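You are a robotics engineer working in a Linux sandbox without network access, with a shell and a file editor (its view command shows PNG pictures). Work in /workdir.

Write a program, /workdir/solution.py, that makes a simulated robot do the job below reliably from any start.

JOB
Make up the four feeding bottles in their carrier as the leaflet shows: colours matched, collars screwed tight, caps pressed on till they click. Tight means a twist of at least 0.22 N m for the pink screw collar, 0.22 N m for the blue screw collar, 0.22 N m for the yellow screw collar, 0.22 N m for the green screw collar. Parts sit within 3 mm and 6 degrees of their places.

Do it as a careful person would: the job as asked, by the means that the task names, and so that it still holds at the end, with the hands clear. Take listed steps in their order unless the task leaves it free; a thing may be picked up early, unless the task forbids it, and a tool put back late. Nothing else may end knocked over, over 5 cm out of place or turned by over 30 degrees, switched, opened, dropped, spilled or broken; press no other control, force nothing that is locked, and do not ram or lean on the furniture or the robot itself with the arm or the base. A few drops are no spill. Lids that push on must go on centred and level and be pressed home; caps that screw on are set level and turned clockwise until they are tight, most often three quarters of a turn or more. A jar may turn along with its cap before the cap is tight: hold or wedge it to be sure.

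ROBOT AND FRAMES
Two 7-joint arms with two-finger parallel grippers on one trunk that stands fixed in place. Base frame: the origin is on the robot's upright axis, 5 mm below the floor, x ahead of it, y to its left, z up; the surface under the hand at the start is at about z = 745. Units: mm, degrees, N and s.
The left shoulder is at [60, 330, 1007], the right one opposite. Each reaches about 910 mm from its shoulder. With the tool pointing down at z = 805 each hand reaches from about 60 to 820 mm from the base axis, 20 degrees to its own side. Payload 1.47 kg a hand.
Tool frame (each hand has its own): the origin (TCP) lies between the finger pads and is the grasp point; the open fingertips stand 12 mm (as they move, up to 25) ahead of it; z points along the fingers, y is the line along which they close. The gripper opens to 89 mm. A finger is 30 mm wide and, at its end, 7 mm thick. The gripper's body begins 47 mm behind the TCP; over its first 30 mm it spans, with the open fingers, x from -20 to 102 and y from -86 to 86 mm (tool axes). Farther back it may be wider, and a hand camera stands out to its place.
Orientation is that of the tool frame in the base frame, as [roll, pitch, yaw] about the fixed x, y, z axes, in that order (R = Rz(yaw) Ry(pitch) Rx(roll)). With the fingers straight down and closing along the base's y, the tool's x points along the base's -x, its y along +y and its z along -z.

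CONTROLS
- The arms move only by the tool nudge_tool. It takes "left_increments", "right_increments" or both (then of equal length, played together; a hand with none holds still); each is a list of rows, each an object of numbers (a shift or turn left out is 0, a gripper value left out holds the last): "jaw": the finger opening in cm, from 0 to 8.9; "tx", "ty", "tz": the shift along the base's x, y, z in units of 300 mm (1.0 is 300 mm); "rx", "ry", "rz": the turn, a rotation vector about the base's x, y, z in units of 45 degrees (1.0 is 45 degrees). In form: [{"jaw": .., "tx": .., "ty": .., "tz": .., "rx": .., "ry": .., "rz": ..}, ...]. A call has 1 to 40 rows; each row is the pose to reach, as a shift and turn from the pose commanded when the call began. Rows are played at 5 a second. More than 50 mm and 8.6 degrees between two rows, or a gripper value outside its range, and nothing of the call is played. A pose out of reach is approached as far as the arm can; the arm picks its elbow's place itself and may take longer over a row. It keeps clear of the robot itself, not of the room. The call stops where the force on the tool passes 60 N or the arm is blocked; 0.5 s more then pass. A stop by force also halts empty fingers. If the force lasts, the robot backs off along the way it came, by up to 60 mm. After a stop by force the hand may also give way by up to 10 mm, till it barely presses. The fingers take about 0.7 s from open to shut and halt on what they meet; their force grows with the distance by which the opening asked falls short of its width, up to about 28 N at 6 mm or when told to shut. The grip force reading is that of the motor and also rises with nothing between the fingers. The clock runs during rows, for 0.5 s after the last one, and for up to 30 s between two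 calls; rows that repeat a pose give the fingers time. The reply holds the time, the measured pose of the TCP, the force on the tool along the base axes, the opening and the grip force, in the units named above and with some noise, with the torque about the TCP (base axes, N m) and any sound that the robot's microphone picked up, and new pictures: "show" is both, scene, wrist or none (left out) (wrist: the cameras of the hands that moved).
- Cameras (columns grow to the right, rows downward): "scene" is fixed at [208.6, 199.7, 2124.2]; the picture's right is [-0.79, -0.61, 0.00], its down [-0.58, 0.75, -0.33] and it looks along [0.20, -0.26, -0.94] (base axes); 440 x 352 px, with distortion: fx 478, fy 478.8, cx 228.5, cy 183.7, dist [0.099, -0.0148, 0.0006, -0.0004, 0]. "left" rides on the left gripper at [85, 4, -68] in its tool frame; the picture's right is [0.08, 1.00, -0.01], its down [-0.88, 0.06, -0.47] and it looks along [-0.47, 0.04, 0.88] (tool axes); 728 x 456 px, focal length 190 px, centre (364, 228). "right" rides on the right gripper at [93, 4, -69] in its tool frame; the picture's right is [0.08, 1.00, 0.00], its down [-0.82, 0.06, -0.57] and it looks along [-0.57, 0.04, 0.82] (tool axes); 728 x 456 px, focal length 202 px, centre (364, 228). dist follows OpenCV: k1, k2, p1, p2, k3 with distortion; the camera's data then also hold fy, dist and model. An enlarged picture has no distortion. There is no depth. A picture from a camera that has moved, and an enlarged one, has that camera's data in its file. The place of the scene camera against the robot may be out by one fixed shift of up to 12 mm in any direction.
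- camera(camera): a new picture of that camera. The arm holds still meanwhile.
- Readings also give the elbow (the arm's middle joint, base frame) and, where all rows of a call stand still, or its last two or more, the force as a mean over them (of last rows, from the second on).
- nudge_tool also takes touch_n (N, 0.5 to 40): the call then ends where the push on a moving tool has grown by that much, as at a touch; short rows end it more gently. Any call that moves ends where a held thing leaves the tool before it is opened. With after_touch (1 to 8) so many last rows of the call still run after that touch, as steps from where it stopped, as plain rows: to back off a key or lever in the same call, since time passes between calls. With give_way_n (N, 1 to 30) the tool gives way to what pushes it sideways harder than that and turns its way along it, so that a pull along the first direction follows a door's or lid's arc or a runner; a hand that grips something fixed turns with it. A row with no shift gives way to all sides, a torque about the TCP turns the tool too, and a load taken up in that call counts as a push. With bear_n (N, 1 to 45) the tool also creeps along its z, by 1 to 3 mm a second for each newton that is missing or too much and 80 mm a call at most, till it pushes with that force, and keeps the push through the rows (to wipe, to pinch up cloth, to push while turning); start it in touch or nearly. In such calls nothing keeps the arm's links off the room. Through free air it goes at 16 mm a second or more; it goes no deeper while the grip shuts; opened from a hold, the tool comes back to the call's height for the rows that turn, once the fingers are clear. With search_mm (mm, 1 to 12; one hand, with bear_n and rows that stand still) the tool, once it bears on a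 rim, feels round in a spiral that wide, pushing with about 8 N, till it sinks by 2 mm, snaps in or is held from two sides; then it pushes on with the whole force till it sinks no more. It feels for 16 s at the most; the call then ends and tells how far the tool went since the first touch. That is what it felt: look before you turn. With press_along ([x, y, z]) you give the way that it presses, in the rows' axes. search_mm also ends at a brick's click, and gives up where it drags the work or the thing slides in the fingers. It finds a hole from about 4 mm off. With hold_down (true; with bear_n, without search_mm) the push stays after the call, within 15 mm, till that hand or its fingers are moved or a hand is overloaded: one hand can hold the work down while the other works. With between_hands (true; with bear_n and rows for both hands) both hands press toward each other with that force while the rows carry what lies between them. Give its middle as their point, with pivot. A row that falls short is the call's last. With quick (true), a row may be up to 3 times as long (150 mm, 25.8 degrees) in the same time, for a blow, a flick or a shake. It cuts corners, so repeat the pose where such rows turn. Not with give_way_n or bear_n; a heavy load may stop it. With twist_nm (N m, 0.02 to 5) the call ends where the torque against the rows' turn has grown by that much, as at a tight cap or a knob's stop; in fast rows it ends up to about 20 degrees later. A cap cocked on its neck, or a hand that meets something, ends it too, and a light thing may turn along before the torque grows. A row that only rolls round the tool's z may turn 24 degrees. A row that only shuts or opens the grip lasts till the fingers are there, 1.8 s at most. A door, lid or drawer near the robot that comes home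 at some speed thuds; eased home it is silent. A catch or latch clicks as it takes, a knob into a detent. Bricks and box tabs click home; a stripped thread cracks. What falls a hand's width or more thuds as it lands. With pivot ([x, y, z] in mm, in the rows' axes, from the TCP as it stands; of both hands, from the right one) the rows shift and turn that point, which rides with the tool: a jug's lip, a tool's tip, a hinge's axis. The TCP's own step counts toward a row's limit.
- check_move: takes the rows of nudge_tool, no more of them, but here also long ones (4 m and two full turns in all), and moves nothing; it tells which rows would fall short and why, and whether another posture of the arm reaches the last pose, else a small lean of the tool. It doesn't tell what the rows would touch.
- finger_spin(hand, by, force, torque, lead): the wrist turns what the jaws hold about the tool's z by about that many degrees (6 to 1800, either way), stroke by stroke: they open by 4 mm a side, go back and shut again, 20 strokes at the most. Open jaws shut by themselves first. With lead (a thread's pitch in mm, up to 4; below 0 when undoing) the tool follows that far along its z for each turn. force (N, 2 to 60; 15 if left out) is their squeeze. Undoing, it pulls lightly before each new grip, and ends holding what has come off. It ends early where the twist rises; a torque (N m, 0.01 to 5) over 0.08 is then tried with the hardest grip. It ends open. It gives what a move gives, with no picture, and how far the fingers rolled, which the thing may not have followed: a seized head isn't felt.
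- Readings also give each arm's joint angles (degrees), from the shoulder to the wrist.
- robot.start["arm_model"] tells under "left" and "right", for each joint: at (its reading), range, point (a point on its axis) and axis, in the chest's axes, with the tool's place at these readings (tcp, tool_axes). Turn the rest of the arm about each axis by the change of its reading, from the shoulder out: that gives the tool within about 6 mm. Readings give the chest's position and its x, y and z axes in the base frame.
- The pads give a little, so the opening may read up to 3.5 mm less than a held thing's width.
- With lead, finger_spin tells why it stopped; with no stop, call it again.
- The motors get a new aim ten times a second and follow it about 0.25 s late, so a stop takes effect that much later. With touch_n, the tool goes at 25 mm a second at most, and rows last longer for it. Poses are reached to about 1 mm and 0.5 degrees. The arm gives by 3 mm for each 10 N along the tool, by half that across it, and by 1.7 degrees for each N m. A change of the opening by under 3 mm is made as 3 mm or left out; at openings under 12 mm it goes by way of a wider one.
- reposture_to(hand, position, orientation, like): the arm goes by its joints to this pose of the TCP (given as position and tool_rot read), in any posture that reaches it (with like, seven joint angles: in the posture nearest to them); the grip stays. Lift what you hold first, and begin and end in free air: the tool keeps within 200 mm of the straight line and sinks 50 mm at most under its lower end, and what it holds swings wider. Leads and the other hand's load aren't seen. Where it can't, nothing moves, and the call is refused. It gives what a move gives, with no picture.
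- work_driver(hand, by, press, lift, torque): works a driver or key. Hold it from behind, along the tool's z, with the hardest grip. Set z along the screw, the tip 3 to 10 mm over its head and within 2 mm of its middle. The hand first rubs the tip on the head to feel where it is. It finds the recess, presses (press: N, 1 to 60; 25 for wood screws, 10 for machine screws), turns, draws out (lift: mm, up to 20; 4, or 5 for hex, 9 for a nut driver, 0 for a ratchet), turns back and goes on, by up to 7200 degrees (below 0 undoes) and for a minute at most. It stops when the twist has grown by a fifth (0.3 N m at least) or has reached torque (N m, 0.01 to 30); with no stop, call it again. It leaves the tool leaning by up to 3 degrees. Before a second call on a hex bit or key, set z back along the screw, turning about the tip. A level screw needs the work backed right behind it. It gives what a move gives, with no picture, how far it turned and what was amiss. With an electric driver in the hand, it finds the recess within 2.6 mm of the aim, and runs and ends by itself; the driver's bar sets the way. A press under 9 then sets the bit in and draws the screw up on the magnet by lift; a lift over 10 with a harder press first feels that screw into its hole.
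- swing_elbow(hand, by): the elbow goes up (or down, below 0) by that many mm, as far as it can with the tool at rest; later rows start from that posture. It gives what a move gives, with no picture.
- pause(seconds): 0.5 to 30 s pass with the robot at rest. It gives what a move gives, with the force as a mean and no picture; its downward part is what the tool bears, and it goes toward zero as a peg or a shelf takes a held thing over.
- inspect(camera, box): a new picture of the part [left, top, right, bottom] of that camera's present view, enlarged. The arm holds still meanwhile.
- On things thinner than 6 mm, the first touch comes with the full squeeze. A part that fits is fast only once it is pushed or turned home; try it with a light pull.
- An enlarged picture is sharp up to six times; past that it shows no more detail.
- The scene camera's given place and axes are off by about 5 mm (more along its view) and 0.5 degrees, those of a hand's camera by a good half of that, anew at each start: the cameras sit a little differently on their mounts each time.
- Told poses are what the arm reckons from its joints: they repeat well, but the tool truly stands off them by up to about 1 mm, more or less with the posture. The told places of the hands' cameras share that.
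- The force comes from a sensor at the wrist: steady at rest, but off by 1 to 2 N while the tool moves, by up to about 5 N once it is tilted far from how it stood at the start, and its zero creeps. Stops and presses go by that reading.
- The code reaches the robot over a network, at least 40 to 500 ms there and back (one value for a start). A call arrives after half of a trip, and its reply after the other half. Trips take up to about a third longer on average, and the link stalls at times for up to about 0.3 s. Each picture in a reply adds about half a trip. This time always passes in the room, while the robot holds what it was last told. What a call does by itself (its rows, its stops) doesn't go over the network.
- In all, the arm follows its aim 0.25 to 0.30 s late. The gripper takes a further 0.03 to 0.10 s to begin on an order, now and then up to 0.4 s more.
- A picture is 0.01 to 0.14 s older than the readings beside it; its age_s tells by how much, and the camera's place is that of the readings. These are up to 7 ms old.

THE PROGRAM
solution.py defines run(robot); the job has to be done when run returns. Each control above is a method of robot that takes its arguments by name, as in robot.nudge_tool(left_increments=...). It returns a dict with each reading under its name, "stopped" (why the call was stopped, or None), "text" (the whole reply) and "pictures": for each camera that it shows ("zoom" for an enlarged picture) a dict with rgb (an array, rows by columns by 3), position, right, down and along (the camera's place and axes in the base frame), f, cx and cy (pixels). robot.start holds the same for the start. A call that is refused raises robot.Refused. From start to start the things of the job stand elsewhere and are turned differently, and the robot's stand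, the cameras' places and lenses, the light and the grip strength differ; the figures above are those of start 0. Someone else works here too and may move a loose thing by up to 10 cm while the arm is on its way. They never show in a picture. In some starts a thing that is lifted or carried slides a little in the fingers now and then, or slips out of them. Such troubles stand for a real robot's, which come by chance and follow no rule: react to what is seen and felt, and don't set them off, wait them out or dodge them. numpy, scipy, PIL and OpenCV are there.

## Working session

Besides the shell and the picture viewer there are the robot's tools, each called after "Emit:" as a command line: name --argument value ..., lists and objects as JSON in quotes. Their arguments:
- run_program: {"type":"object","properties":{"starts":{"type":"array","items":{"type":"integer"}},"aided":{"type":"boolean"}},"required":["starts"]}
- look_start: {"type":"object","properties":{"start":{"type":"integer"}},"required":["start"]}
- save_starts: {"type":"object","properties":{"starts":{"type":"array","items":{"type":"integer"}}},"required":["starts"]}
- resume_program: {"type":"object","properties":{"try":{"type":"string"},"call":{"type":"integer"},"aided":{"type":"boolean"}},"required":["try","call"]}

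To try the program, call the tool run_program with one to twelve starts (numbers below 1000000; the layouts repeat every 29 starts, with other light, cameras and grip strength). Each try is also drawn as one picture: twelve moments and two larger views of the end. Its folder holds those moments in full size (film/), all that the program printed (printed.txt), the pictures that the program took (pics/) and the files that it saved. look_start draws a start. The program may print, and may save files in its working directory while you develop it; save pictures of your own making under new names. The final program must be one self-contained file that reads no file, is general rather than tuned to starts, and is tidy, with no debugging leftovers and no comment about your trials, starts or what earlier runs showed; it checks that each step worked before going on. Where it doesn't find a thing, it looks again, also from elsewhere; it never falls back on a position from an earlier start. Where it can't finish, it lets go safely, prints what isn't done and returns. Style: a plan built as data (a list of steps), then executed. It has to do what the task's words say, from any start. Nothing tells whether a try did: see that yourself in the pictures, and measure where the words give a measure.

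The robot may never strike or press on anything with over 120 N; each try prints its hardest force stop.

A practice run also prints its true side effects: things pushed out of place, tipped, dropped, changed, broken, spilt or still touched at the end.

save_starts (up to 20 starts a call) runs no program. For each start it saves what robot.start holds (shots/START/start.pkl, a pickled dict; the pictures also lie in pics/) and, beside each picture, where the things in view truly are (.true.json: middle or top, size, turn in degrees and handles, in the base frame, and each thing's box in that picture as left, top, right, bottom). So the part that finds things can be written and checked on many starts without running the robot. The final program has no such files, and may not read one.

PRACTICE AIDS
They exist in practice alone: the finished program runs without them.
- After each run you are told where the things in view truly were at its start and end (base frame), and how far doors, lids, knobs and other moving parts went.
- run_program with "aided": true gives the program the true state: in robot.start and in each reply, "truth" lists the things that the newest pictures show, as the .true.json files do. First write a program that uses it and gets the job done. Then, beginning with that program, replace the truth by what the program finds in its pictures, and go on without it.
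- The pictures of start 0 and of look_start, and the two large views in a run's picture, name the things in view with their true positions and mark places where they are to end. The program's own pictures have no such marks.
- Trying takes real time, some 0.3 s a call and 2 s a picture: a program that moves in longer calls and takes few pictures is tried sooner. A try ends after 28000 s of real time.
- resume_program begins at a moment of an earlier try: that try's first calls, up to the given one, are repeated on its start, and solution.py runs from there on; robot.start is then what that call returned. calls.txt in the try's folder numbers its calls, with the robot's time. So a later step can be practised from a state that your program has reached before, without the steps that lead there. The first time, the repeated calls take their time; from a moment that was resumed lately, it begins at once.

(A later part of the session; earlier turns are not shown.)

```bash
        return self.hand.balls(self.p[None], self.R[None], self.q[None], self.grip.width + SPARE)[0]


class Hand:
    """One arm with its gripper and camera."""

    def __init__(self, robot, side):
        self.robot, self.side, self.sign = robot, side, 1 if side == "left" else -1
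        self.chain, self.lens, self.held = Chain(robot.start, side), Lens(), None
        self.note(robot.start)
        self.aim = self.p, self.R
        self.picture = robot.start["pictures"][side]
        self.camera = (self.picture["position"] - self.p) @ self.R
        self.camera_axes = self.R.T @ np.array([self.picture[k] for k in ("right", "down", "along")]).T

    def note(self, reply):
        self.p, rpy, q, self.force, self.torque, self.opening, self.squeeze = (
            np.array(reply[f"{self.side}_{name}"], float)
            for name in ("position", "tool_rot", "joint angles", "force", "torque", "opening", "grip_force"))
        self.R, self.q = Rot.from_euler("xyz", rpy, degrees=True).as_matrix(), np.radians(q)
        self.heard = " ".join(line for line in reply["text"].splitlines() if line.startswith("heard"))
        told(self, reply)  #dev

    @property
    def load(self):
        return self.held.part.carried(self.p, self.R)

    def balls(self, p, R, q=None, opening=None):
        """The gripper as balls at rows of poses, and the arm too where its posture is given."""
        opening = self.opening if opening is None else opening
        balls = carried(np.vstack([finger_balls(opening), palm_balls(opening, self.camera)]), p, R)
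        return balls if q is None else np.concatenate([balls, arm_balls(self.chain, q)], 1)

    def body(self):
        return self.balls(self.p[None], self.R[None], self.q[None])[0]

    def play(self, poses, jaw=None, loaded=False, **stops):
        """Run through poses, one a row; tells whether the last was reached without a stop."""
        while poses:
            p, R = self.aim
            turns = Rot.from_matrix([pose[1] @ R.T for pose in poses[:40]]).as_rotvec(degrees=True)
            count = max(1, np.append(length(turns) > 110, True).argmax())
            rows = [dict(zip(("tx", "ty", "tz", "rx", "ry", "rz"), map(float, [*(pose[0] - p) / 300, *spin / 45])))
                    for pose, spin in zip(poses[:count], turns)]
            if jaw is not None:
                rows[0]["jaw"] = float(np.clip(jaw / 10, 0, 8.9))
            reply = self.robot.nudge_tool(**{f"{self.side}_increments": rows}, **stops)
            self.note(reply)
            (p, R), poses, jaw = poses[count - 1], poses[count:], None
            slip = Rot.from_matrix(self.R @ R.T).as_rotvec()
            if reply["stopped"] or (not loaded and (length(self.p - p) > 4 or length(slip) > 0.04)):
                log("   short", self.side, p, self.p, np.degrees(length(slip)))  #dev
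                self.aim = self.p, self.R
                return False
            trust = 0 if loaded else 0.25
            self.aim = p + trust * (self.p - p), Rot.from_rotvec(trust * slip).as_matrix() @ R
        return True

    def go(self, p, R=None, pace=35, **options):
        return self.play(paced([self.aim, (p, self.aim[1] if R is None else R)], pace), **options)

    def feel(self, p, R, way=Z, gently=10, touch=4.0):
        """Go to a pose against the given way, slowly at the last, until a touch; returns what is left to go."""
        slow = (p + way * np.clip((self.aim[0] - p) @ way, 0, gently), R)
        self.play(paced([self.aim, slow], 15) + paced([slow, (p, R)], 2.5), touch_n=touch)
        return (self.p - p) @ way

    def set_jaw(self, opening, **options):
        self.play([self.aim], jaw=opening, **options)

    def has(self, grip):
        """Whether the fingers' opening and force fit a grip."""
        soft = grip.part.kind in SQUEEZE
        return abs(self.opening - grip.width) < 4.5 and self.squeeze > (0.6 if soft else 8)

    def reposture(self, p, R, q):
        log("   reposture", self.side, p, np.degrees(self.q), np.degrees(q))  #dev
        self.note(self.robot.reposture_to(hand=self.side, position=p.tolist(), like=np.degrees(q).tolist(),
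                                          orientation=Rot.from_matrix(R).as_euler("xyz", degrees=True).tolist()))
        self.aim = self.p, self.R

    def look(self, points, margin, blinds):
        """An enlarged picture that takes in the points with a margin round them."""
        local = ((np.atleast_2d(points) - self.p) @ self.R - self.camera) @ self.camera_axes
        scale = self.picture["f"] / np.maximum(local[:, 2:], 30)
        pixels = local[:, :2] * scale + (self.picture["cx"], self.picture["cy"])
        size = np.array(self.picture["rgb"].shape[1::-1])
        low = np.clip((pixels - margin * scale).min(0), 0, size - 40)
        return self.zoom([*low, *np.clip((pixels + margin * scale).max(0), low + 40, size)], blinds)

    def zoom(self, box, blinds):
        reply = self.robot.inspect(camera=self.side, box=[int(edge) for edge in box])
        return View(reply["pictures"]["zoom"], self.lens, blinds)


def paced(poses, pace, degrees=7.0):
    """Rows along a path of poses, no more than pace mm and so many degrees apart."""
    points, turns = np.array([pose[0] for pose in poses]), Rot.from_matrix([pose[1] for pose in poses])
    rows = np.maximum(length(np.diff(points, axis=0)) / pace, np.degrees((turns[1:] * turns[:-1].inv()).magnitude()) / degrees)
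    clock = np.r_[0, np.cumsum(rows + 1e-6)]
    ticks = np.linspace(0, clock[-1], int(np.ceil(clock[-1])) + 1)[1:]
    return list(zip(np.array([np.interp(ticks, clock, c) for c in points.T]).T, Slerp(clock, turns)(ticks).as_matrix()))


def outward(hand, point, tilt):
    """Tool axes that point down, tilted away from the hand's shoulder, with the camera on the far side."""
    away = point - hand.chain.points[0]
    return turn(Z, np.degrees(np.arctan2(away[1], away[0]))) @ turn(Y, -tilt) @ np.diag([1.0, -1, -1])


def gaps(tree, balls):
    """Least gap between each row of balls and a cloud of points."""
    return (np.minimum(tree.query(balls[..., :3], distance_upper_bound=balls[..., 3].max() + 25)[0], 99) - balls[..., 3]).min(1)


class Arms:
    """Both hands, moved clear of the scene and of each other."""

    def __init__(self, robot):
        self.hands = [Hand(robot, side) for side in ("left", "right")]
        self.scene = None

    def other(self, hand):
        return self.hands[hand is self.hands[0]]

    def home(self, hand):
        p = hand.chain.points[0] + [300, 210 * hand.sign, 20]
        R = outward(hand, p, 10)
        return p, R, hand.chain.solve(p[None], R[None])[0][0]

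    def park(self, hand):
        p, R, q = self.home(hand)
        if length(hand.p - p) > 20:
            self.travel(hand, p, R, q)

    def look(self, hand, points, margin):
        return hand.look(points, margin, np.vstack([h.body() for h in self.hands]))

    def stances(self, hand, part, choices, own=(), aloft=False):
        """Every clear and reachable way for a hand to have one of the grips on a part, best first."""
        level = unit(np.cross(Z, part.axis)) if 5 < part.tilt < 175 else Y
        around, itself = self.scene.obstacles([part, *own]), cKDTree(np.vstack([p.cloud() for p in (part, *own)]))
        found = []
        for grip in choices:
            p, R = grip.pose(part, turn(part.axis, SPINS) @ level)
            wide = grip.width + SPARE
            fingers = carried(np.vstack([finger_balls(grip.width), finger_balls(wide)]), p, R)
            palm = carried(palm_balls(wide, hand.camera), p, R)
            above = np.minimum(*((b[..., 2] - b[..., 3] - self.scene.floor(b)).min(1) - spare
                                 for b, spare in ((fingers, 1.5), (palm, 4))))
            fits = np.flatnonzero((above > 0) & (R[:, 2, 2] < 0.05))
            if len(fits):
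                room = np.minimum(gaps(around, fingers[fits]), gaps(around, palm[fits]) - 2)
                room = np.minimum(room, 4 * gaps(itself, palm[fits]) - 4)
                found += [Stance(hand, grip, p[i], R[i], None, SPINS[i], 3 * np.exp(-gap / 3) + R[i, 2, 1] ** 2 * (not aloft))
                          for i, gap in zip(fits, room) if gap > 1]
        if not found:
            return []
        p, R = np.array([s.p for s in found]), np.array([s.R for s in found])
        q, strain = hand.chain.solve(p, R)
        if not aloft:
            raised = np.c_[p[:, :2], np.maximum(p[:, 2] + 60, self.scene.table + 225)]
            strain = np.maximum(strain, hand.chain.solve(raised, R)[1])
            idle = self.other(hand)
            parked = idle.balls(*(a[None] for a in self.home(idle)))[0]
            strain[gap_between(hand.balls(p, R, q)[:, -22:], parked[-22:]) < 50] = np.inf
        arm = arm_balls(hand.chain, q)
        strain[np.minimum(gaps(around, arm), (arm[..., 2] - arm[..., 3]).min(1) - self.scene.table) < 20] = np.inf
        found = [replace(s, q=q[i], cost=s.cost + 0.6 * strain[i]) for i, s in enumerate(found) if strain[i] < np.inf]
        return sorted(found, key=lambda s: s.cost + s.grip.cost)

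    def room(self, hand, p, R, around):
        """Clearance of a hand and its load at rows of poses."""
        balls = hand.balls(p, R, opening=hand.opening if hand.held else 70)
        if hand.held:
            points = hand.held.part.cloud()[::23]
            balls = np.concatenate([balls, carried(np.c_[points, np.full(len(points), 6.0)], p, R)], 1)
        return np.minimum(gaps(around, balls), gap_between(balls, self.other(hand).body()))

    def travel(self, hand, p, R, q=None, jaw=None):
        """Go straight up, across at a clear height with the wrist turning as its joints allow, and down."""
        q = hand.chain.solve(p[None], R[None])[0][0] if q is None else q
        share = np.linspace(0, 1, 25)[:, None]
        turns = hand.chain.forward(hand.q + share * (q - hand.q))[1]
        ends = Rot.from_matrix([hand.aim[1] @ turns[0].T, R @ turns[-1].T]).as_rotvec()
        turns = Rot.from_rotvec(ends[0] + share * (ends[1] - ends[0])).as_matrix() @ turns
        line = hand.aim[0] + share * (p - hand.aim[0])
        line[:, 2] = line[:, 2].max()
        around = self.scene and self.scene.obstacles()
        while around and line[0, 2] < self.scene.table + 380 and self.room(hand, line, turns, around).min() < 12:
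            line[:, 2] += 15
        rise, cross = paced([hand.aim, (line[0], turns[0])], 35), paced(list(zip(line, turns)), 42)
        sink = paced([cross[-1], (p, R)], 35)
        arrived = hand.play(rise + cross + sink + sink[-1:], jaw=jaw)
        self.check_load(hand)
        if not arrived:
            if hand.p[2] < line[0, 2] - 15:
                raise Trouble(f"the {hand.side} hand was held up on its way")
            hand.reposture(line[-1] + Z * 30, R, q)
            if not hand.go(p, R):
                raise Trouble(f"the {hand.side} hand did not reach its goal")
            self.check_load(hand)

    @staticmethod
    def check_load(hand):
        if hand.held and not (hand.squeeze > 0.6 and hand.opening > 4):
            name, hand.held = hand.held.part.kind.name, None
            raise Trouble(f"the {name} slipped out of the {hand.side} hand")

    def hover(self, stance, target, jaw=None):
        """Travel to a clear spot over a stance from which the camera sees a target past the fingers."""
        hand, R = stance.hand, stance.R
        back = -unit((R[:, 0] + R[:, 2] * (R[2, 0] > 0)) * [1, 1, 0])
        offsets = grid(np.arange(30, 260, 10), np.arange(0, 121, 15))
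        spots = (stance.p + offsets @ [Z, back])[np.argsort(offsets.sum(1), kind="stable")]
        sight = ((target - spots) @ R - hand.camera)[:, [0, 2]] @ [-1j, 1]
        fingers = (Z * 22 - hand.camera)[[0, 2]] @ [-1j, 1]
        tops = [part.cloud()[:, 2].max() for part in self.scene.loose if length(part.foot - target) < 200]
        good = ((np.degrees(np.angle(fingers / sight)) > 19) & (spots[:, 2] > max(tops + [target[2]]) + 40)
                & (self.room(hand, spots, np.broadcast_to(R, (len(spots), 3, 3)), self.scene.obstacles()) > 12))
        if hand.held:
            load = hand.held.part
            good &= ~load.hides((target - spots) @ R, hand.camera)
            good &= spots[:, 2] + (R @ load.foot)[2] > max([target[2]] + [p.at(height(p.kind))[2] for p in self.scene.stacked()]) + 14
        if not good.any():
            raise Trouble("there is no clear spot to look from")
        self.travel(hand, spots[good.argmax()], R, stance.q, jaw)

    def lower(self, hand, p, R, **options):
        """From a hover, go over a pose and feel the way down to it; returns the height that is left."""
        if not hand.go(np.r_[p[:2], hand.aim[0][2]], R, pace=25):
            self.check_load(hand)
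            raise Trouble(f"the {hand.side} hand did not get over its goal")
        left = hand.feel(p, R, **options)
        self.check_load(hand)
        return left

    def lift(self, hand, rise):
        start = hand.aim[0], hand.aim[1]
        clear, top = (start[0] + Z * min(rise, 36), start[1]), (start[0] + Z * rise, start[1])
        hand.play(paced([start, clear], 12) + paced([clear, top], 30))
        self.check_load(hand)

EOF
cat > dev/src/g_job.py <<'EOF'

# ---------------------------------------------------------------- the job

TABLE_GUESS = 740
STATIONS = ((360, 140), (600, 140), (600, 420), (360, 420))
TIGHT, FIRM = 0.3, 0.5      # twists: the least that is accepted, and what is aimed for
PRESS = 52                  # the hardest push on a cap


class Job(Arms):
    """The steps of the job. Each one checks its own result and raises Trouble if it is not good."""

    def __init__(self, robot):
        super().__init__(robot)
        self.surveys, self.origin = 0, None
        self.turned, self.tight, self.clicked = Counter(), set(), set()
        self.random = np.random.default_rng(0)
        self.whim = 0.0

    # ---- finding things

    def unfold(self):
        """Bring both arms into an elbow-up posture, with the cameras on the far side of the hands."""
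        for hand in sorted(self.hands, key=lambda hand: -hand.sign * hand.p[1]):
            p = hand.chain.points[0] + [390, 0, 45]
            hand.go(p, pace=45)
            hand.reposture(p, outward(hand, p, 0), Chain.EASY)

    def survey(self):
        """Pictures of the whole table top, from somewhat different places each time."""
        shift = np.array([(0, 0), (50, 45), (-20, -35), (75, -10)][self.surveys % 4])
        self.surveys += 1
        views = []
        for hand in sorted(self.hands, key=lambda hand: hand.sign * hand.p[1]):
            for x, y in STATIONS + shift:
                R = outward(hand, hand.chain.points[0] + X, 25)
                self.travel(hand, np.array([x, y * hand.sign, TABLE_GUESS + 260.0]), R, jaw=89)
                views.append(hand.zoom((108, 0, 620, 320), np.vstack([h.body() for h in self.hands])))
            self.park(hand)
        return views

    def get_bearings(self):
        """Find the carrier, calibrate both cameras on it, feel its height, and then find everything else."""
        self.scene = None
        views = self.survey()
        carrier, view = spot_carrier(views[:2] + views[4:6], TABLE_GUESS, (0.9, 0.95, 1, 1.05, 1.1))
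        carrier, close, plate = carrier.refit([view], (3, 3, 0.01), 3, 0.03), {}, None
        if carrier.match < 0.4:
            raise Trouble("the carrier was not found")
        for hand in self.hands:
            self.park(self.other(hand))
            close[hand] = [self.view_carrier(hand, carrier, *pose) for pose in ((-90, 175), (0, 270), (90, 175))]
            carrier = calibrate(hand.lens, close[hand], carrier, plate)
            plate = carrier.centre[2] + PLATE * carrier.size
            view = close[hand][1]
            white = np.median(view.read(view.rgb, view.pixels(np.r_[carrier.centre[:2], plate] + circle(15, 3) * 15)), 0)
            hand.lens.gain = white.mean() / white
        self.map_scene(views, carrier, [BOTTLE])
        found = []
        for hand in self.hands[::-1]:
            felt = self.touch_plate(hand)
            found.append(calibrate(hand.lens, close[hand], carrier, felt))
            log("calibrated", hand.side, hand.lens.error, found[-1].centre, found[-1].yaw, "%.3f" % found[-1].size, felt)  #dev
            seen = found[-1].refit([self.view_carrier(hand, carrier, 0, 175)], (3, 3, 1), 1)
            if seen.match < 0.45 or abs(felt - plate) > 9.5:
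                raise Trouble("the carrier is not where it was seen")
        self.map_scene(views, Carrier((found[0].centre + found[1].centre) / 2, found[1].yaw,
                                      (found[0].size + found[1].size) / 2), SEATS)

    def map_scene(self, views, carrier, kinds):
        scene = Scene(carrier)
        scene.find_fixtures(views)
        scene.name_pockets(views)
        scene.take_stock(views, kinds)
        self.scene = scene

    def view_carrier(self, hand, carrier, spin, rise):
        far = length((carrier.centre - hand.chain.points[0])[:2])
        R = outward(hand, carrier.centre, np.clip((far - 620) / 6, 0, 35))
        self.travel(hand, carrier.centre + R[:, 2] / R[2, 2] * rise, R @ turn(Z, spin), jaw=89)
        return self.look(hand, [ring.middle for ring in carrier.rings()], 50)

    def touch_plate(self, hand):
        """The height of the carrier's plate, felt between its rings."""
        spot = Part(POST, self.scene.carrier.centre + Z * (PLATE - height(POST)) * self.scene.size, Z, self.scene.size)
        stance = self.best(self.stances(hand, spot, pokes(spot, height(POST))), "touch the carrier")
        self.park(self.other(hand))
        self.travel(hand, stance.p + Z * 130, stance.R, stance.q, jaw=stance.grip.width)
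        hand.go(stance.p + Z * 45)
        left = hand.feel(stance.p - Z * 12, stance.R, gently=22)
        self.lift(hand, 100)
        return spot.at(height(POST))[2] - 12 + left

    def look_again(self):
        """Find the carrier and the loose parts afresh."""
        views, scene = self.survey(), self.scene
        guesses = [scene.carrier, spot_carrier(views[:2] + views[4:6], scene.table, [scene.size])[0]]
        fits = []
        for guess in guesses:
            trial = copy(scene)
            trial.move_carrier(guess)
            near = sorted(views, key=lambda view: -view.trust(guess.centre))[:3]
            fits.append(trial.carrier.refit(near, (4, 4, 0.1), 2, cover=trial.stacked()))
        log("carrier again", *[(c.centre, c.yaw, c.match) for c in fits])  #dev
        scene.move_carrier(max(fits, key=lambda carrier: carrier.match))
        scene.find_fixtures(views)
        scene.take_stock(views, SEATS)

    def sight_stack(self, view, colour, cover=()):
        """Bring the places of the carrier and of one pocket's stack up to date from a close picture."""
        scene = self.scene
        carrier = scene.carrier.refit([view], (2, 2, 0.2), 1, cover=[*cover, *scene.stacked()])
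        log("carrier", carrier.centre, "%.1f %.2f" % (carrier.yaw, carrier.match))  #dev
        if carrier.match > 0.4:
            scene.move_carrier(carrier)
        stack = scene.stacks[colour] or [scene.ring(colour)]
        cover = [*cover, *scene.stacked(but=colour), *(r for r in scene.carrier.rings() if scene.stacks[colour])]
        stack = fit([view], lambda v: [part.moved(v) for part in stack], (1.5, 1.5, 0.01), cover)
        if not shows([view], stack[-1]):
            raise Trouble(f"the {colour} pocket is not as it was left")
        if scene.stacks[colour]:
            scene.stacks[colour] = stack
        else:
            scene.move_carrier(replace(scene.carrier, centre=scene.carrier.centre + stack[0].foot - scene.ring(colour).foot))

    # ---- choosing

    def best(self, stances, purpose):
        """The cheapest stance; after a failure the choice varies, so that the next try differs."""
        if not stances:
            raise Trouble(f"no hand can {purpose}")
        return min(stances, key=lambda s: s.cost + s.grip.cost + self.whim * self.random.random())

    def placings(self, hand, choices, kind, colour):
        """Stances that set a part on its seat, for those grips that leave its foot free."""
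        choices = [grip for grip in choices if grip.part.axis[2] < 0]
        return self.stances(hand, self.scene.seat(kind, colour), choices, self.scene.stacks[colour])

    def choose(self, kind, pockets):
        """The part to take next, the stance to take it in, and its pocket.

        Parts that have fallen over get the first choice of pockets; after that, far pockets come first.
        """
        pockets = sorted(pockets, key=lambda colour: -self.scene.ring(colour).foot[0])
        parts = [part for part in self.scene.loose if part.kind is kind]
        rounds = [([part], pockets) for part in parts if part.tilt > 20] + [(parts, [colour]) for colour in pockets]
        choices = grips(Part(kind, 0 * Z, Z, self.scene.size))

        @lru_cache(None)
        def placing_costs(hand, colour):
            return {s.grip: s.cost for s in self.placings(hand, choices, kind, colour)[::-1]}

        for candidates, colours in rounds:
            options = []
            for part, hand in product(candidates, self.hands):
                matching = [colour for colour in colours if own_colour(kind, colour) == part.colour]
                usable = [grip for grip in choices if part.tilt > 20 or grip.part.axis[2] < -0.6]
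                for stance, colour in product(self.stances(hand, part, usable, self.under(part)) if matching else (), matching):
                    cost = placing_costs(hand, colour).get(stance.grip, np.inf)
                    if part.tilt > 20:
                        passed_on = placing_costs(self.other(hand), colour)
                        cost = min([cost] + [3.5 + grip.cost + c for grip, c in passed_on.items() if stance.grip.part.axis[2] > 0])
                    options.append((cost + stance.cost + stance.grip.cost + self.whim * self.random.random(), part, stance, colour))
            options = [option for option in options if option[0] < np.inf]
            if options:
                log("choice", *[(o[0], o[1].foot, o[1].tilt, o[2].hand.side, angle(o[2].grip.part.axis, -Z), o[2].grip.width, o[2].spin, o[2].cost, o[3]) for o in [min(options, key=lambda option: option[0])]][0])  #dev
                return min(options, key=lambda option: option[0])[1:]
        raise Trouble(f"no {kind.name} was found that a hand can take")

    def under(self, part):
        """The stack that a part is perched on, if any."""
        return [p for p in self.scene.stacked() if length((p.foot - part.middle)[:2]) < 20]

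    # ---- taking and placing

    def grasp(self, hand, part, grip):
        """Shut the fingers on a part and check that they have it."""
        hand.set_jaw(grip.width - SQUEEZE.get(part.kind, grip.width))
        log("grasp", part.kind.name, "width %.1f opening %.1f force %.1f" % (grip.width, hand.opening, hand.squeeze), hand.force)  #dev
        if not hand.has(grip):
            raise Trouble(f"the fingers missed the {part.kind.name}")
        hand.held = Grip(part.carried(-hand.p @ hand.R, hand.R.T), grip.width)

    def pick(self, part, stance):
        """Look at a loose part from close by, take it and lift it."""
        hand, scene = stance.hand, self.scene
        self.park(self.other(hand))
        views = []
        for _ in range(3):
            self.hover(stance, part.at(part.kind.core[1]), jaw=stance.grip.width + SPARE)
            views.append(self.look(hand, [part.foot, part.at(height(part.kind))], 42))
            others = [p for p in scene.loose if p is not part]
            cover = [p for p in others + scene.stacked() if length(p.foot - part.foot) < 160]
            standing = part.tilt < 8 and part.foot[2] < scene.floor(part.foot) + 2
            start = replace(part, foot=np.r_[part.foot[:2], scene.floor(part.foot)]) if standing else part
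            seen = refit(views[-1:], start, (3, 3, 0.7 if standing else 2.5), 1.5 if standing else 5, cover)
            if not shows(views[-1:], seen):
                raise Trouble(f"the {part.kind.name} is not where it was seen")
            part, scene.loose = seen, others + [seen]
            same = self.stances(hand, part, [stance.grip], self.under(part))
            alike = [s for s in same if angle(s.R[:, 1], stance.R[:, 1]) < 25]
            stance = self.best(alike or same, f"take the {part.kind.name}")
            if alike:
                break
        left = self.lower(hand, stance.p, stance.R, gently=5)
        if left > 2.5:
            raise Trouble(f"the fingers met something beside the {part.kind.name}")
        self.grasp(hand, part, stance.grip)
        self.origin, scene.loose = part, others
        self.lift(hand, 70)

    def sight_load(self, hand, view):
        """Measure how a part really sits in the fingers."""
        def posed(v):
            spin = Rot.from_rotvec([v[4], v[3], 0], degrees=True).as_matrix()
            pivot = Z * (fingertip(hand.opening) - 6)
            return [hand.held.part.carried(pivot - spin @ pivot + v[:3], spin).carried(hand.p, hand.R)]

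        fits = [fit([view], posed, spread)[0] for spread in ((1.5, 0.6, 1.0, 2, 0.7), (4, 0.6, 5, 8, 1))]
        seen = fits[bool(fits[1].match > fits[0].match + 0.06)]
        log("load", (seen.middle - hand.load.middle) @ hand.R, "lean %.1f" % angle(seen.axis, hand.load.axis), "%.2f %.2f" % (fits[0].match, fits[1].match))  #dev
        if not shows([view], seen):
            raise Trouble(f"the {seen.kind.name} is not seen in the fingers")
        hand.held = Grip(seen.carried(-hand.p @ hand.R, hand.R.T), hand.held.width)

    def hand_over(self, giver, colour):
        """Pass a part to the other hand, in a grip from which that one can set it in place."""
        taker, part = self.other(giver), giver.load
        placing = {s.grip: s.cost for s in self.placings(taker, grips(part), part.kind, colour)[::-1]}
        meeting, options = np.array([470, 0, self.scene.table + 290]), []
        for axis in leaning(*grid([50, 70, 90, 110], 90 * taker.sign + np.array([-25, 0, 25])).T):
            shown = replace(part, axis=axis, foot=meeting - axis * height(part.kind) / 2)
            takes = self.stances(taker, shown, list(placing), aloft=True)[:60]
            for give in self.stances(giver, shown, [giver.held], aloft=True)[:16:2] if takes else ():
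                apart = gap_between(np.array([take.balls() for take in takes]), give.balls())
                options += [(give.cost + take.cost + take.grip.cost + placing[take.grip] + 3 * np.exp(-gap / 4), give, take)
                            for take, gap in zip(takes, apart) if gap > 2]
        if not options:
            raise Trouble(f"the {part.kind.name} cannot be passed to the other hand")
        _, give, take = min(options, key=lambda option: option[0])
        log("handover", give.p, give.R[:, 2], take.p, take.R[:, 2], np.degrees(give.q), np.degrees(take.q))  #dev
        way = -take.R[:, 2]
        self.travel(giver, give.p, give.R, give.q)
        self.travel(taker, take.p + way * 55, take.R, take.q, jaw=take.grip.width + SPARE)
        ends = [giver.load.foot, giver.load.at(height(part.kind))]
        self.sight_load(giver, self.look(giver, ends, 40))
        view = self.look(taker, ends, 40)
        seen = refit([view], giver.load, (1.5, 1.5, 1.5), 1.5)
        if not shows([view], seen):
            raise Trouble(f"the {part.kind.name} is not seen in the other hand")
        p, R = take.grip.pose(seen, take.R[:, 1])
        taker.go(p + way * 45, R)
        if taker.feel(p, R, way) > 2.5:
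            taker.go(p + way * 70)
            raise Trouble("the hands met too early")
        try:
            self.grasp(taker, seen, take.grip)
            giver.set_jaw(giver.held.width + 16)
            giver.held = None
        finally:
            empty = giver if taker.held else taker
            empty.go(empty.aim[0] - empty.R[:, 2] * 80, pace=20)
        self.park(giver)
        return taker

    def place(self, hand, colour):
        """Set the part in a hand on its seat, let go, and look whether it sits."""
        kind, scene = hand.held.part.kind, self.scene
        stance = self.best(self.placings(hand, [hand.held], kind, colour), f"set the {kind.name} in place")
        for attempt in range(5):
            top = (scene.stacks[colour] or [scene.ring(colour)])[-1]
            self.hover(stance, top.at(height(top.kind)))
            view = self.look(hand, [hand.load.foot, hand.load.at(height(kind)), top.at(height(top.kind)), scene.ring(colour).foot], 38)
            self.sight_load(hand, view)
            self.sight_stack(view, colour, [hand.load])
            seat = scene.seat(kind, colour)
            p, R = hand.held.pose(seat, stance.R[:, 1])
            if angle(R[:, 2], stance.R[:, 2]) > 5:
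                stance = self.best(self.placings(hand, [hand.held], kind, colour), f"set the {kind.name} in place")
                continue
            nudge = leaning(90, 120 * attempt) * (attempt > 1)
            left = self.lower(hand, p + nudge - Z * 0.7, R, gently=15) - 0.7
            log("placed", kind.name, colour, "left %.1f" % left, hand.p - p, hand.force)  #dev
            if left < (6.5 if kind is CAP else 3):
                break
            self.lift(hand, 30)
        else:
            raise Trouble(f"the {kind.name} does not go onto its seat")
        hand.set_jaw(hand.held.width + SPARE)
        hand.held = None
        scene.stacks[colour].append(seat)
        self.lift(hand, 36)
        self.check_top(stance, colour, 6.5 if kind is CAP else 2.5)

    def check_top(self, stance, colour, proud):
        """Look whether the top part of a stack sits centred, level and no more than so proud of its seat."""
        scene = self.scene
        seat = scene.stacks[colour][-1]
        self.hover(stance, seat.at(height(seat.kind)))
        view = self.look(stance.hand, [seat.at(height(seat.kind)), scene.ring(colour).foot], 42)
        scene.stacks[colour].pop()
        cover = scene.stacked() + scene.carrier.rings()
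        fits = [refit([view], seat, *spread, cover) for spread in (((1.5, 1.5, 1), 1), ((3, 3, 4), 6))]
        seen = fits[bool(fits[1].match > fits[0].match + 0.06)]
        off = seen.at(seen.kind.core[1]) - seat.at(seat.kind.core[1])
        log("top", seat.kind.name, colour, off, "tilt %.1f" % seen.tilt, "%.2f %.2f" % (fits[0].match, fits[1].match))  #dev
        if not shows([view], seen):
            raise Trouble(f"the {seat.kind.name} is not on the {colour} bottle")
        if length(off[:2]) > 4 or off[2] > proud or seen.tilt > 5:
            scene.loose.append(seen)
            raise Askew(f"the {seat.kind.name} of the {colour} bottle sits askew")
        scene.stacks[colour].append(seat)

    def put_back(self, hand):
        """Set the part in a hand down where it was taken from, or as near to that as there is room."""
        scene, kind = self.scene, hand.held.part.kind
        around = scene.obstacles()
        spots = self.origin.middle * [1, 1, 0] + grid(*[np.arange(-400, 401, 20)] * 2, [0])
        spots = spots[scene.on_tray(spots, -45)]
        spots[:, 2] = scene.floor(spots)
        spots = spots[around.query(spots + Z * 25)[0] > 45]
        near = spots[np.argsort(length(spots - hand.chain.points[0] - X * 450))[:6]]
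        for spot, tilt, heading in product(near, (0, *kind.tilts)[kind is TUBE:], (180, 90, 270, 0)):
            axis = leaning(tilt, heading)
            foot = spot + (Z * rest_height(kind, tilt) - axis * [1, 1, 0] * height(kind) / 2) * scene.size
            for stance in self.stances(hand, replace(hand.load, foot=foot, axis=axis), [hand.held])[:1]:
                self.park(self.other(hand))
                self.travel(hand, stance.p + Z * 70, stance.R, stance.q)
                hand.feel(stance.p - Z * 3, stance.R)
                return

    def fit_part(self, kind, pockets):
        """Take one part of a kind and set it in one of these pockets."""
        part, stance, colour = self.choose(kind, pockets)
        self.pick(part, stance)
        hand = stance.hand
        if not self.placings(hand, [hand.held], kind, colour):
            hand = self.hand_over(hand, colour)
        self.place(hand, colour)

    # ---- screwing

    def plan_twist(self, colour):
        """A stance that holds a bottle from the side, and the other hand's stances along a stroke on its collar."""
        bottle, collar = self.scene.seat(BOTTLE, colour), self.scene.seat(COLLAR, colour).moved(-Z * 4)
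        stack, options = [self.scene.seat(kind, colour) for kind in (BOTTLE, TUBE, TEAT, COLLAR)], []
        for holder, turner in permutations(self.hands):
            holds = self.stances(holder, bottle, grips(bottle, HOLDING_BANDS, (72, 80, 87)), stack)[:16]
            turns = self.stances(turner, collar, grips(collar, BANDS[COLLAR][:1], TILTS[:7] + (40,)), stack) if holds else []
            balls = np.array([stance.balls() for stance in turns])
            for hold in holds if turns else ():
                apart = np.minimum(*(gap_between(balls + [0, 0, rise, 0], hold.balls()) for rise in (0, 30)))
                free = {(stance.grip, stance.spin): stance for stance, gap in zip(turns, apart) if gap > 7}
                for stance in free.values():
                    stroke = [stance]
                    while len(stroke) < 12 and (after := free.get((stance.grip, (stroke[-1].spin - 10) % 360))):
                        if np.abs(after.q - stroke[-1].q).max() > 0.6:
                            break
                        stroke.append(after)
                        cost = hold.cost + 2 * stance.grip.cost + max(s.cost for s in stroke) + 10 / (len(stroke) - 1)
                        options.append((cost, hold, list(stroke)))
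        return min([option for option in options if len(option[2]) > 3], key=lambda option: option[0], default=None)

    def screw(self, colour):
        """Hold a bottle with one hand and screw its collar tight with the other."""
        plan, scene = self.plan_twist(colour), self.scene
        if not plan:
            raise Trouble(f"the hands cannot both get at the {colour} bottle")
        _, hold, stroke = plan
        holder, middle = hold.hand, stroke[len(stroke) // 2]
        turner, grip = middle.hand, middle.grip
        log("twist", colour, plan[0], holder.side, hold.R[:, 2], hold.p, np.degrees(hold.q), "turner tilt", angle(grip.part.axis, -Z), len(stroke))  #dev
        self.park(turner)
        self.travel(holder, hold.p + Z * 125, hold.R, hold.q, jaw=hold.grip.width + SPARE + 2)
        if self.lower(holder, hold.p, hold.R, gently=0, touch=6) > 3:
            raise Trouble(f"the hand met something beside the {colour} bottle")
        holder.set_jaw(0, loaded=True)
        log("holder", holder.opening, holder.squeeze, holder.force, np.degrees(holder.q))  #dev
        if not holder.has(hold.grip):
            raise Trouble(f"the fingers missed the {colour} bottle")
        collar = scene.stacks[colour][-1]
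        self.hover(middle, collar.at(height(COLLAR)), jaw=grip.width + SPARE)
        view = self.look(turner, collar.middle, 50)
        collar = refit([view], collar, (2, 2, 1), 1, scene.stacked()[:0] + scene.stacks[colour][:-1])
        if not shows([view], collar):
            raise Trouble(f"the {colour} collar is not seen on its bottle")
        collar = replace(collar, foot=collar.middle - Z * length(collar.middle - collar.foot), axis=Z)
        if self.lower(turner, *grip.pose(collar, middle.R[:, 1]), gently=0) > 2.5:
            raise Trouble(f"the fingers met something beside the {colour} collar")
        twist = self.wind(holder, stroke, collar, colour)
        scene.stacks[colour][-1] = scene.seat(COLLAR, colour).moved(Z * (TIGHT_SEAT - SEATS[COLLAR]) * scene.size)
        self.lift(turner, 45)
        holder.set_jaw(hold.grip.width + SPARE + 2)
        self.hover(middle, collar.at(height(COLLAR)))
        view = self.look(turner, collar.middle, 50)
        seen = refit([view], scene.stacks[colour][-1], (2, 2, 3), 3, scene.stacks[colour][:-1])
        log("screwed", colour, "twist %.2f" % twist, self.turned[colour], seen.foot - scene.stacks[colour][-1].foot, seen.tilt, seen.match)  #dev
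        self.park(turner)
        self.lift(holder, 125)
        if twist < TIGHT:
            raise Trouble(f"the {colour} collar does not come tight")
        self.tight.add(colour)

    def wind(self, holder, stroke, collar, colour):
        """Turn a collar clockwise, stroke by stroke, until it is firm; returns the twist that the holder felt."""
        turner, grip, sweep = stroke[0].hand, stroke[0].grip, 10 * (len(stroke) - 1)

        def pose(done):
            return grip.pose(collar.moved(-Z * LEAD * (wound + done) / 360), turn(Z, -done) @ stroke[0].R[:, 1])

        def felt():
            return -(holder.torque + np.cross(holder.p - collar.foot, holder.force) / 1000)[2]

        wound, done, twist, snug = 0.0, sweep / 2, 0.0, 0
        while wound < 900 and twist < FIRM and snug < 30:
            turner.play(paced([turner.aim] + [pose(a) for a in np.linspace(done, 0, 12)], 20))
            slack, done = felt(), 0.0
            turner.set_jaw(0, loaded=True)
            if not turner.has(grip):
                raise Trouble(f"the fingers missed the {colour} collar")
            while done < sweep - 2 and twist < FIRM and snug < 30:
                if twist < 0.1:
                    free = turner.play([pose(a) for a in np.arange(sweep, done, -5)[::-1]], loaded=True, twist_nm=0.12)
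                    done = angle(turner.R[:, 1], stroke[0].R[:, 1])
                    if free:
                        break
                done, snug = done + 2, snug + 1
                turner.play([pose(done)], loaded=True)
                twist = felt() - slack
                log("   snug %.0f twist %.2f" % (wound + done, twist), turner.force, turner.torque)  #dev
            log("   stroke %.0f twist %.2f" % (wound + done, felt() - slack), turner.force, turner.torque, turner.opening)  #dev
            turner.set_jaw(grip.width + 8, loaded=True)
            wound += done
            self.turned[colour] += done
        return twist

    # ---- capping

    def press(self, colour):
        """Push a cap home with the fingertips, keeping them over its middle as the arm gives."""
        cap = self.scene.stacks[colour][-1]
        stances = [replace(stance, cost=stance.cost + length(hand.p - cap.foot) / 500) for hand in self.hands
                   for stance in self.stances(hand, cap, pokes(cap, height(CAP)), self.scene.stacks[colour])]
        stance = self.best(stances, f"press the {colour} bottle's cap")
        hand = stance.hand
        self.park(self.other(hand))
        self.travel(hand, stance.p + Z * 25, stance.R, stance.q, jaw=stance.grip.width)
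        slack = hand.force[2]
        left = hand.feel(stance.p - Z * 3, stance.R, gently=15)
        log("press from %.1f" % (left - 3), hand.side, angle(stance.R[:, 2], -Z))  #dev
        if left > 13:
            raise Trouble(f"the fingers met something over the {colour} bottle")
        drift, heard = np.zeros(3), hand.heard
        for _ in range(24):
            if "snap" in heard or "click" in heard or hand.force[2] - slack > PRESS - 4 or hand.p[2] < stance.p[2] - 8:
                break
            off = (stance.p - hand.p) * [1, 1, 0]
            drift += 0.3 * off
            hand.play([(hand.aim[0] + 0.7 * off + drift - Z * 3.5, stance.R @ hand.R.T @ hand.aim[1])], loaded=True)
            heard += hand.heard
            log("   push", hand.p - stance.p, hand.force, hand.heard)  #dev
        hand.play(paced([hand.aim, (stance.p + Z * 5, stance.R)], 8), loaded=True)
        self.lift(hand, 25)
        if "snap" in heard or "click" in heard:
            self.clicked.add(colour)
        self.check_top(stance, colour, 2.5)
        if colour not in self.clicked:
            raise Trouble(f"the cap of the {colour} bottle did not click")

    # ---- the carrier

    def workable(self, carrier):
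        """Whether both hands could get at every bottle, with the carrier at a place."""
        scene = self.scene
        self.scene = copy(scene)
        self.scene.move_carrier(carrier)
        self.scene.loose = [part for part in scene.loose if part.kind in (COLLAR, CAP)]
        self.scene.stacks = {c: [self.scene.seat(kind, c) for kind in (BOTTLE, TEAT, COLLAR)] for c in COLOURS}
        far_first = sorted(set(COLOURS) - self.tight, key=lambda colour: -self.scene.ring(colour).foot[0])
        good = all((plan := self.plan_twist(colour)) and len(plan[2]) > 5 and plan[0] < 7 for colour in far_first)
        self.scene = scene
        return good

    def free_places(self):
        """Places that the carrier can be slid to in a straight line, with how far each is."""
        scene, start = self.scene, self.scene.carrier
        low = np.vstack([scene.fixtures(), *(part.cloud()[::5] for part in scene.loose)])
        low = low[(low[:, 2] < scene.table + 60) & (length(low - start.centre) < 330)]
        table = Delaunay(scene.fixtures()[::3, :2])
        sides, places = np.multiply(CARRIER, scene.size), []
        for x, y, yaw in grid(np.arange(-160, 61, 10), np.arange(-100, 101, 10), np.arange(-24, 25, 6)):
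            shift = np.array([x, y, 0])
            if table.find_simplex((start.centre + shift - X * 60)[:2]) >= 0 and not any(
                    within(low, start.centre + shift * k, start.yaw + yaw * k, sides + 14 * k).any() for k in (1, 0.75, 0.5, 0.25)):
                places.append((length(shift), replace(start, centre=start.centre + shift, yaw=start.yaw + yaw)))
        return places

    def position_carrier(self):
        """Slide the carrier nearer, no farther than needed, if both hands could not get at every bottle."""
        def stretch(carrier):
            reach = max(length((ring.foot - hand.chain.points[0])[:2]) for ring in carrier.rings() for hand in self.hands)
            return abs(reach - 680) + abs((carrier.yaw + 45) % 90 - 45)

        if self.workable(self.scene.carrier):
            return
        places = self.free_places()
        goals = [min(near, key=stretch) for limit in (42, 70, 100, 170) if (near := [c for far, c in places if far <= limit])]
        goal = next((goal for goal in goals if self.workable(goal)), None)
        log("slide", self.scene.carrier, goal)  #dev
        if not goal:
            return
        moved, options = copy(self.scene), []
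        moved.move_carrier(goal)
        for hand, colour in product(self.hands, COLOURS):
            ring = self.scene.ring(colour)
            for stance in self.stances(hand, ring, grips(ring, tilts=TILTS[:9]), self.scene.stacks[colour])[:20]:
                p, R = stance.grip.pose(moved.ring(colour), turn(Z, goal.yaw - self.scene.carrier.yaw) @ stance.R[:, 1])
                options.append((stance.cost + stance.grip.cost, colour, stance, paced([(stance.p, stance.R), (p, R)], 10, 2)))
        bystanders = cKDTree(np.vstack([self.scene.fixtures(), *(part.cloud() for part in self.scene.loose)]))
        for _, colour, stance, path in sorted(options, key=lambda option: option[0]):
            hand, ring = stance.hand, self.scene.ring(colour)
            if gaps(bystanders, hand.balls(*map(np.array, zip(*path)), opening=stance.grip.width + SPARE)).min() > 6:
                self.park(self.other(hand))
                self.hover(stance, ring.at(height(RING)), jaw=stance.grip.width + SPARE)
                self.sight_stack(self.look(hand, ring.middle, 70), colour)
                if self.lower(hand, *stance.grip.pose(self.scene.ring(colour), stance.R[:, 1])) > 3:
                    raise Trouble("the fingers met something beside the carrier's ring")
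                hand.set_jaw(0)
                slid = hand.has(stance.grip) and hand.play(path, touch_n=12)
                hand.set_jaw(stance.grip.width + SPARE)
                self.lift(hand, 60)
                if not slid:
                    raise Trouble("the carrier did not slide")
                self.scene = moved
                seen = goal.refit([self.view_carrier(hand, goal, 0, 200)], (4, 4, 0.1), 3, cover=moved.stacked())
                if seen.match < 0.45:
                    raise Trouble("the carrier is not where it was slid to")
                return moved.move_carrier(seen)
        raise Trouble("no hand can slide the carrier")

    # ---- steps and their retries

    def add(self, kind):
        """Add one more part of a kind to a bottle that is ready for it."""
        ready = [colour for colour, stack in self.scene.stacks.items()
                 if len(stack) == list(SEATS).index(kind) and (kind is not CAP or colour in self.tight)]
        if ready:
            self.fit_part(kind, ready)

    def add_collar(self):
        def unscrewed():
            return [c for c, stack in self.scene.stacks.items() if len(stack) == 4 and c not in self.tight]

        if not unscrewed():
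            self.add(COLLAR)
        for colour in unscrewed()[-1:]:
            self.screw(colour)

    def add_cap(self):
        def unpressed():
            return [c for c, stack in self.scene.stacks.items() if len(stack) == 5 and c not in self.clicked]

        if not unpressed():
            self.add(CAP)
        for colour in unpressed()[-1:]:
            self.press(colour)

    def stand_clear(self):
        """Set down whatever is held, let go, and take both hands out of the way, the upper one first."""
        for hand in sorted(self.hands, key=lambda hand: (bool(hand.held), -hand.p[2])):
            if hand.held:
                self.put_back(hand)
                hand.held = None
            if hand.squeeze > 0.6:
                hand.set_jaw(hand.opening + SPARE + 2)
            if hand.p[2] < TABLE_GUESS + 200:
                self.lift(hand, 60)
            self.park(hand)

    def attempt(self, step):
        """Carry out a step; after trouble, stand clear, look again and retry."""
        trouble = None
        for tries in range(step.tries):
            self.whim = 0.5 * tries
            try:
                if trouble and not isinstance(trouble, Askew):
                    self.stand_clear()
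                    if step.needs_scene:
                        self.look_again()
                mark(self, step, tries)  #dev
                step.action(self, *step.arguments)
                return True
            except (Trouble, self.hands[0].robot.Refused) as error:
                trouble = error
                print(f"{step.title}: {error}")
                log("TROUBLE", step.title, error)  #dev
        return False

    def left_to_do(self):
        if not self.scene:
            return ["the carrier and the parts were not found"]
        left = [f"no {kind.name} in place for the {colour} pocket"
                for colour, stack in self.scene.stacks.items() for kind in list(SEATS)[len(stack):]]
        return (left + [f"the {colour} collar is not tight" for colour in COLOURS if colour not in self.tight]
                + [f"the {colour} bottle's cap has not clicked" for colour in COLOURS if colour not in self.clicked])


@dataclass(frozen=True)
class Step:
    title: str
    action: object
    arguments: tuple = ()
    needs_scene: bool = True
    tries: int = 5


PLAN = [Step("unfold the arms", Job.unfold, needs_scene=False),
        Step("find the carrier and the parts", Job.get_bearings, needs_scene=False),
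        Step("have the carrier within reach", Job.position_carrier),
        *4 * [Step("stand a bottle in its pocket", Job.add, (BOTTLE,))],
        *4 * [Step("put in a vent tube", Job.add, (TUBE,))],
        *4 * [Step("put on a teat", Job.add, (TEAT,))],
        *4 * [Step("screw on a collar", Job.add_collar)],
        *4 * [Step("press on a cap", Job.add_cap)]]
FINISH = Step("take the hands clear", Job.stand_clear, needs_scene=False)


def run(robot):
    job = Job(robot)
    for step in PLAN:
        if not job.attempt(step):
            break
    job.attempt(FINISH)
    print("\n".join(f"Not done: {item}" for item in job.left_to_do()) or "All four bottles are made up.")
EOF
python3 - <<'EOF'
s=open('/workdir/dev/src/a_head.py').read()
s=s.replace('''    """A step did not work out."""
''','''    """A step did not work out."""


class Askew(Trouble):
    """A part was let go and is seen to sit badly; it can be taken again from there."""
''')
open('/workdir/dev/src/a_head.py','w').write(s)
EOF
cat > dev/hooks.py <<'EOF'

import pickle as _pk, time as _time, os as _os
np.set_printoptions(precision=1,suppress=True,linewidth=250)
_S=dict(t=0,n=0,k=0,f=None,m=0)
def log(*a):
    if _S['f'] is None: _S['f']=open('log.txt' if not _os.path.exists('dev') else '/dev/stdout','a')
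    print('%6.1f'%_S['t'],*[('%.2f'%x if isinstance(x,(float,np.floating)) else x) for x in a],file=_S['f'],flush=True)
def told(hand,reply):
    _S['t']=reply['time_s']
    extra=[x for x in reply['text'].split('\n') if not x.startswith(('left_','right_','chest','time_s','truth','arm_model'))]
    extra=[x[:170] for x in extra if 'force on the tool changed' not in x and 'joints allow' not in x]
    if extra and _S['t']>0: log('   told',hand.side,extra)
def keep(views,part):
    if _os.path.exists('dev'): return
    v=views[-1]; im=np.uint8(v.rgb*(0.6+0.4*v.open[...,None]))[...,::-1].copy()
    t=Trace(v,part,[],0.6)
    for u,w in zip(t.pixels+0.5+0.5j,t.peaks.max(1) if len(t.peaks) else []): cv2.circle(im,(int(u.real),int(u.imag)),1,(0,0,255) if w>0.3 else (255,0,0),-1)
    cv2.imwrite('k%04d_%s.jpg'%(_S['t'],part.kind.name),im,[1,70])
def mark(job,step,tries):
    log('STEP',_S['m'],step.title,tries,'cpu %.0f'%_time.process_time())
    if job.scene:
        sc=job.scene; P=lambda p:(p.kind.name,p.foot,p.axis,p.size,p.colour)
        _pk.dump(dict(carrier=(sc.carrier.centre,sc.carrier.yaw,sc.size),trays=sc.trays,leaflet=sc.leaflet,pockets=sc.pockets,loose=[P(p) for p in sc.loose],stacks={c:[P(p) for p in s] for c,s in sc.stacks.items()},lens=[(h.lens.error,h.lens.gain) for h in job.hands],tight=job.tight),open('s%02d.pkl'%_S['m'],'wb'))
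    _S['m']+=1
EOF
cat > dev/build.py <<'EOF'
import glob,sys
src=''.join(open(f).read() for f in sorted(glob.glob('/workdir/dev/src/*.py')))
if 'final' in sys.argv: src=''.join(l for l in src.splitlines(True) if not l.rstrip().endswith('#dev'))
else:
    src+=open('/workdir/dev/hooks.py').read()
    for f in sys.argv[1:]: src+=open(f).read()
compile(src,'solution.py','exec')
open('/workdir/solution.py','w').write(src); print(len(src.splitlines()),'lines')
EOF
sed -i "s|^np.set_printoptions|exec(open('/workdir/dev/hooks.py').read())\nnp.set_printoptions|" dev/load.py
cat >> dev/load.py <<'EOF'
class FakeRobot:
    class Refused(Exception): pass
    def __init__(s,k): s.start=pickle.load(open(f'/workdir/shots/{k%29}/start.pkl','rb'))
KINDS={k.name:k for k in (BOTTLE,TUBE,TEAT,COLLAR,CAP,RING)}
def job_from(path,k):
    d=pickle.load(open(path,'rb')); j=Job(FakeRobot(k)); sc=j.scene=Scene(Carrier(*d['carrier'])); P=lambda t:Part(KINDS[t[0]],*t[1:])
    sc.trays,sc.leaflet,sc.pockets=d['trays'],d['leaflet'],d['pockets']; sc.loose=[P(t) for t in d['loose']]; sc.stacks={c:[P(t) for t in s] for c,s in d['stacks'].items()}
    for h,(e,g) in zip(j.hands,d['lens']): h.lens.error,h.lens.gain=e,g
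    j.tight=d['tight']
    return j
EOF
mkdir -p dev/scenes && cat > dev/p0.py <<'EOF'
exec(open('dev/load.py').read())
import os
log=lambda *a:None
for k in map(int,sys.argv[1:]):
    D,S,sc=scene_of(k); t0=time.time(); sc.take_stock(S,SEATS); print(k,len(sc.loose),min(p.match for p in sc.loose),time.time()-t0,flush=True)
    j=Job(FakeRobot(k)); j.scene=sc; _S['m']=k; mark(j,PLAN[0],0); os.rename('s%02d.pkl'%k,f'dev/scenes/{k}.pkl')
EOF
(python3 dev/p0.py 0 1 5 7 8 & python3 dev/p0.py 14 17 18 19 23; wait)
```

```text
14 20 0.38670660381107863 47.70199179649353
0 20 0.36668785655974995 52.28079605102539
1 20 0.4007891876212665 48.80906629562378
17 20 0.36918044711314224 53.55595016479492
18 20 0.3820811410511199 53.88507056236267
5 20 0.396981676840331 56.22479057312012
19 20 0.4402194867552195 47.91923189163208
7 20 0.43854334568854214 46.86767792701721
23 20 0.4066913708070878 31.20105290412903
8 20 0.40287912855944835 43.47513723373413
```

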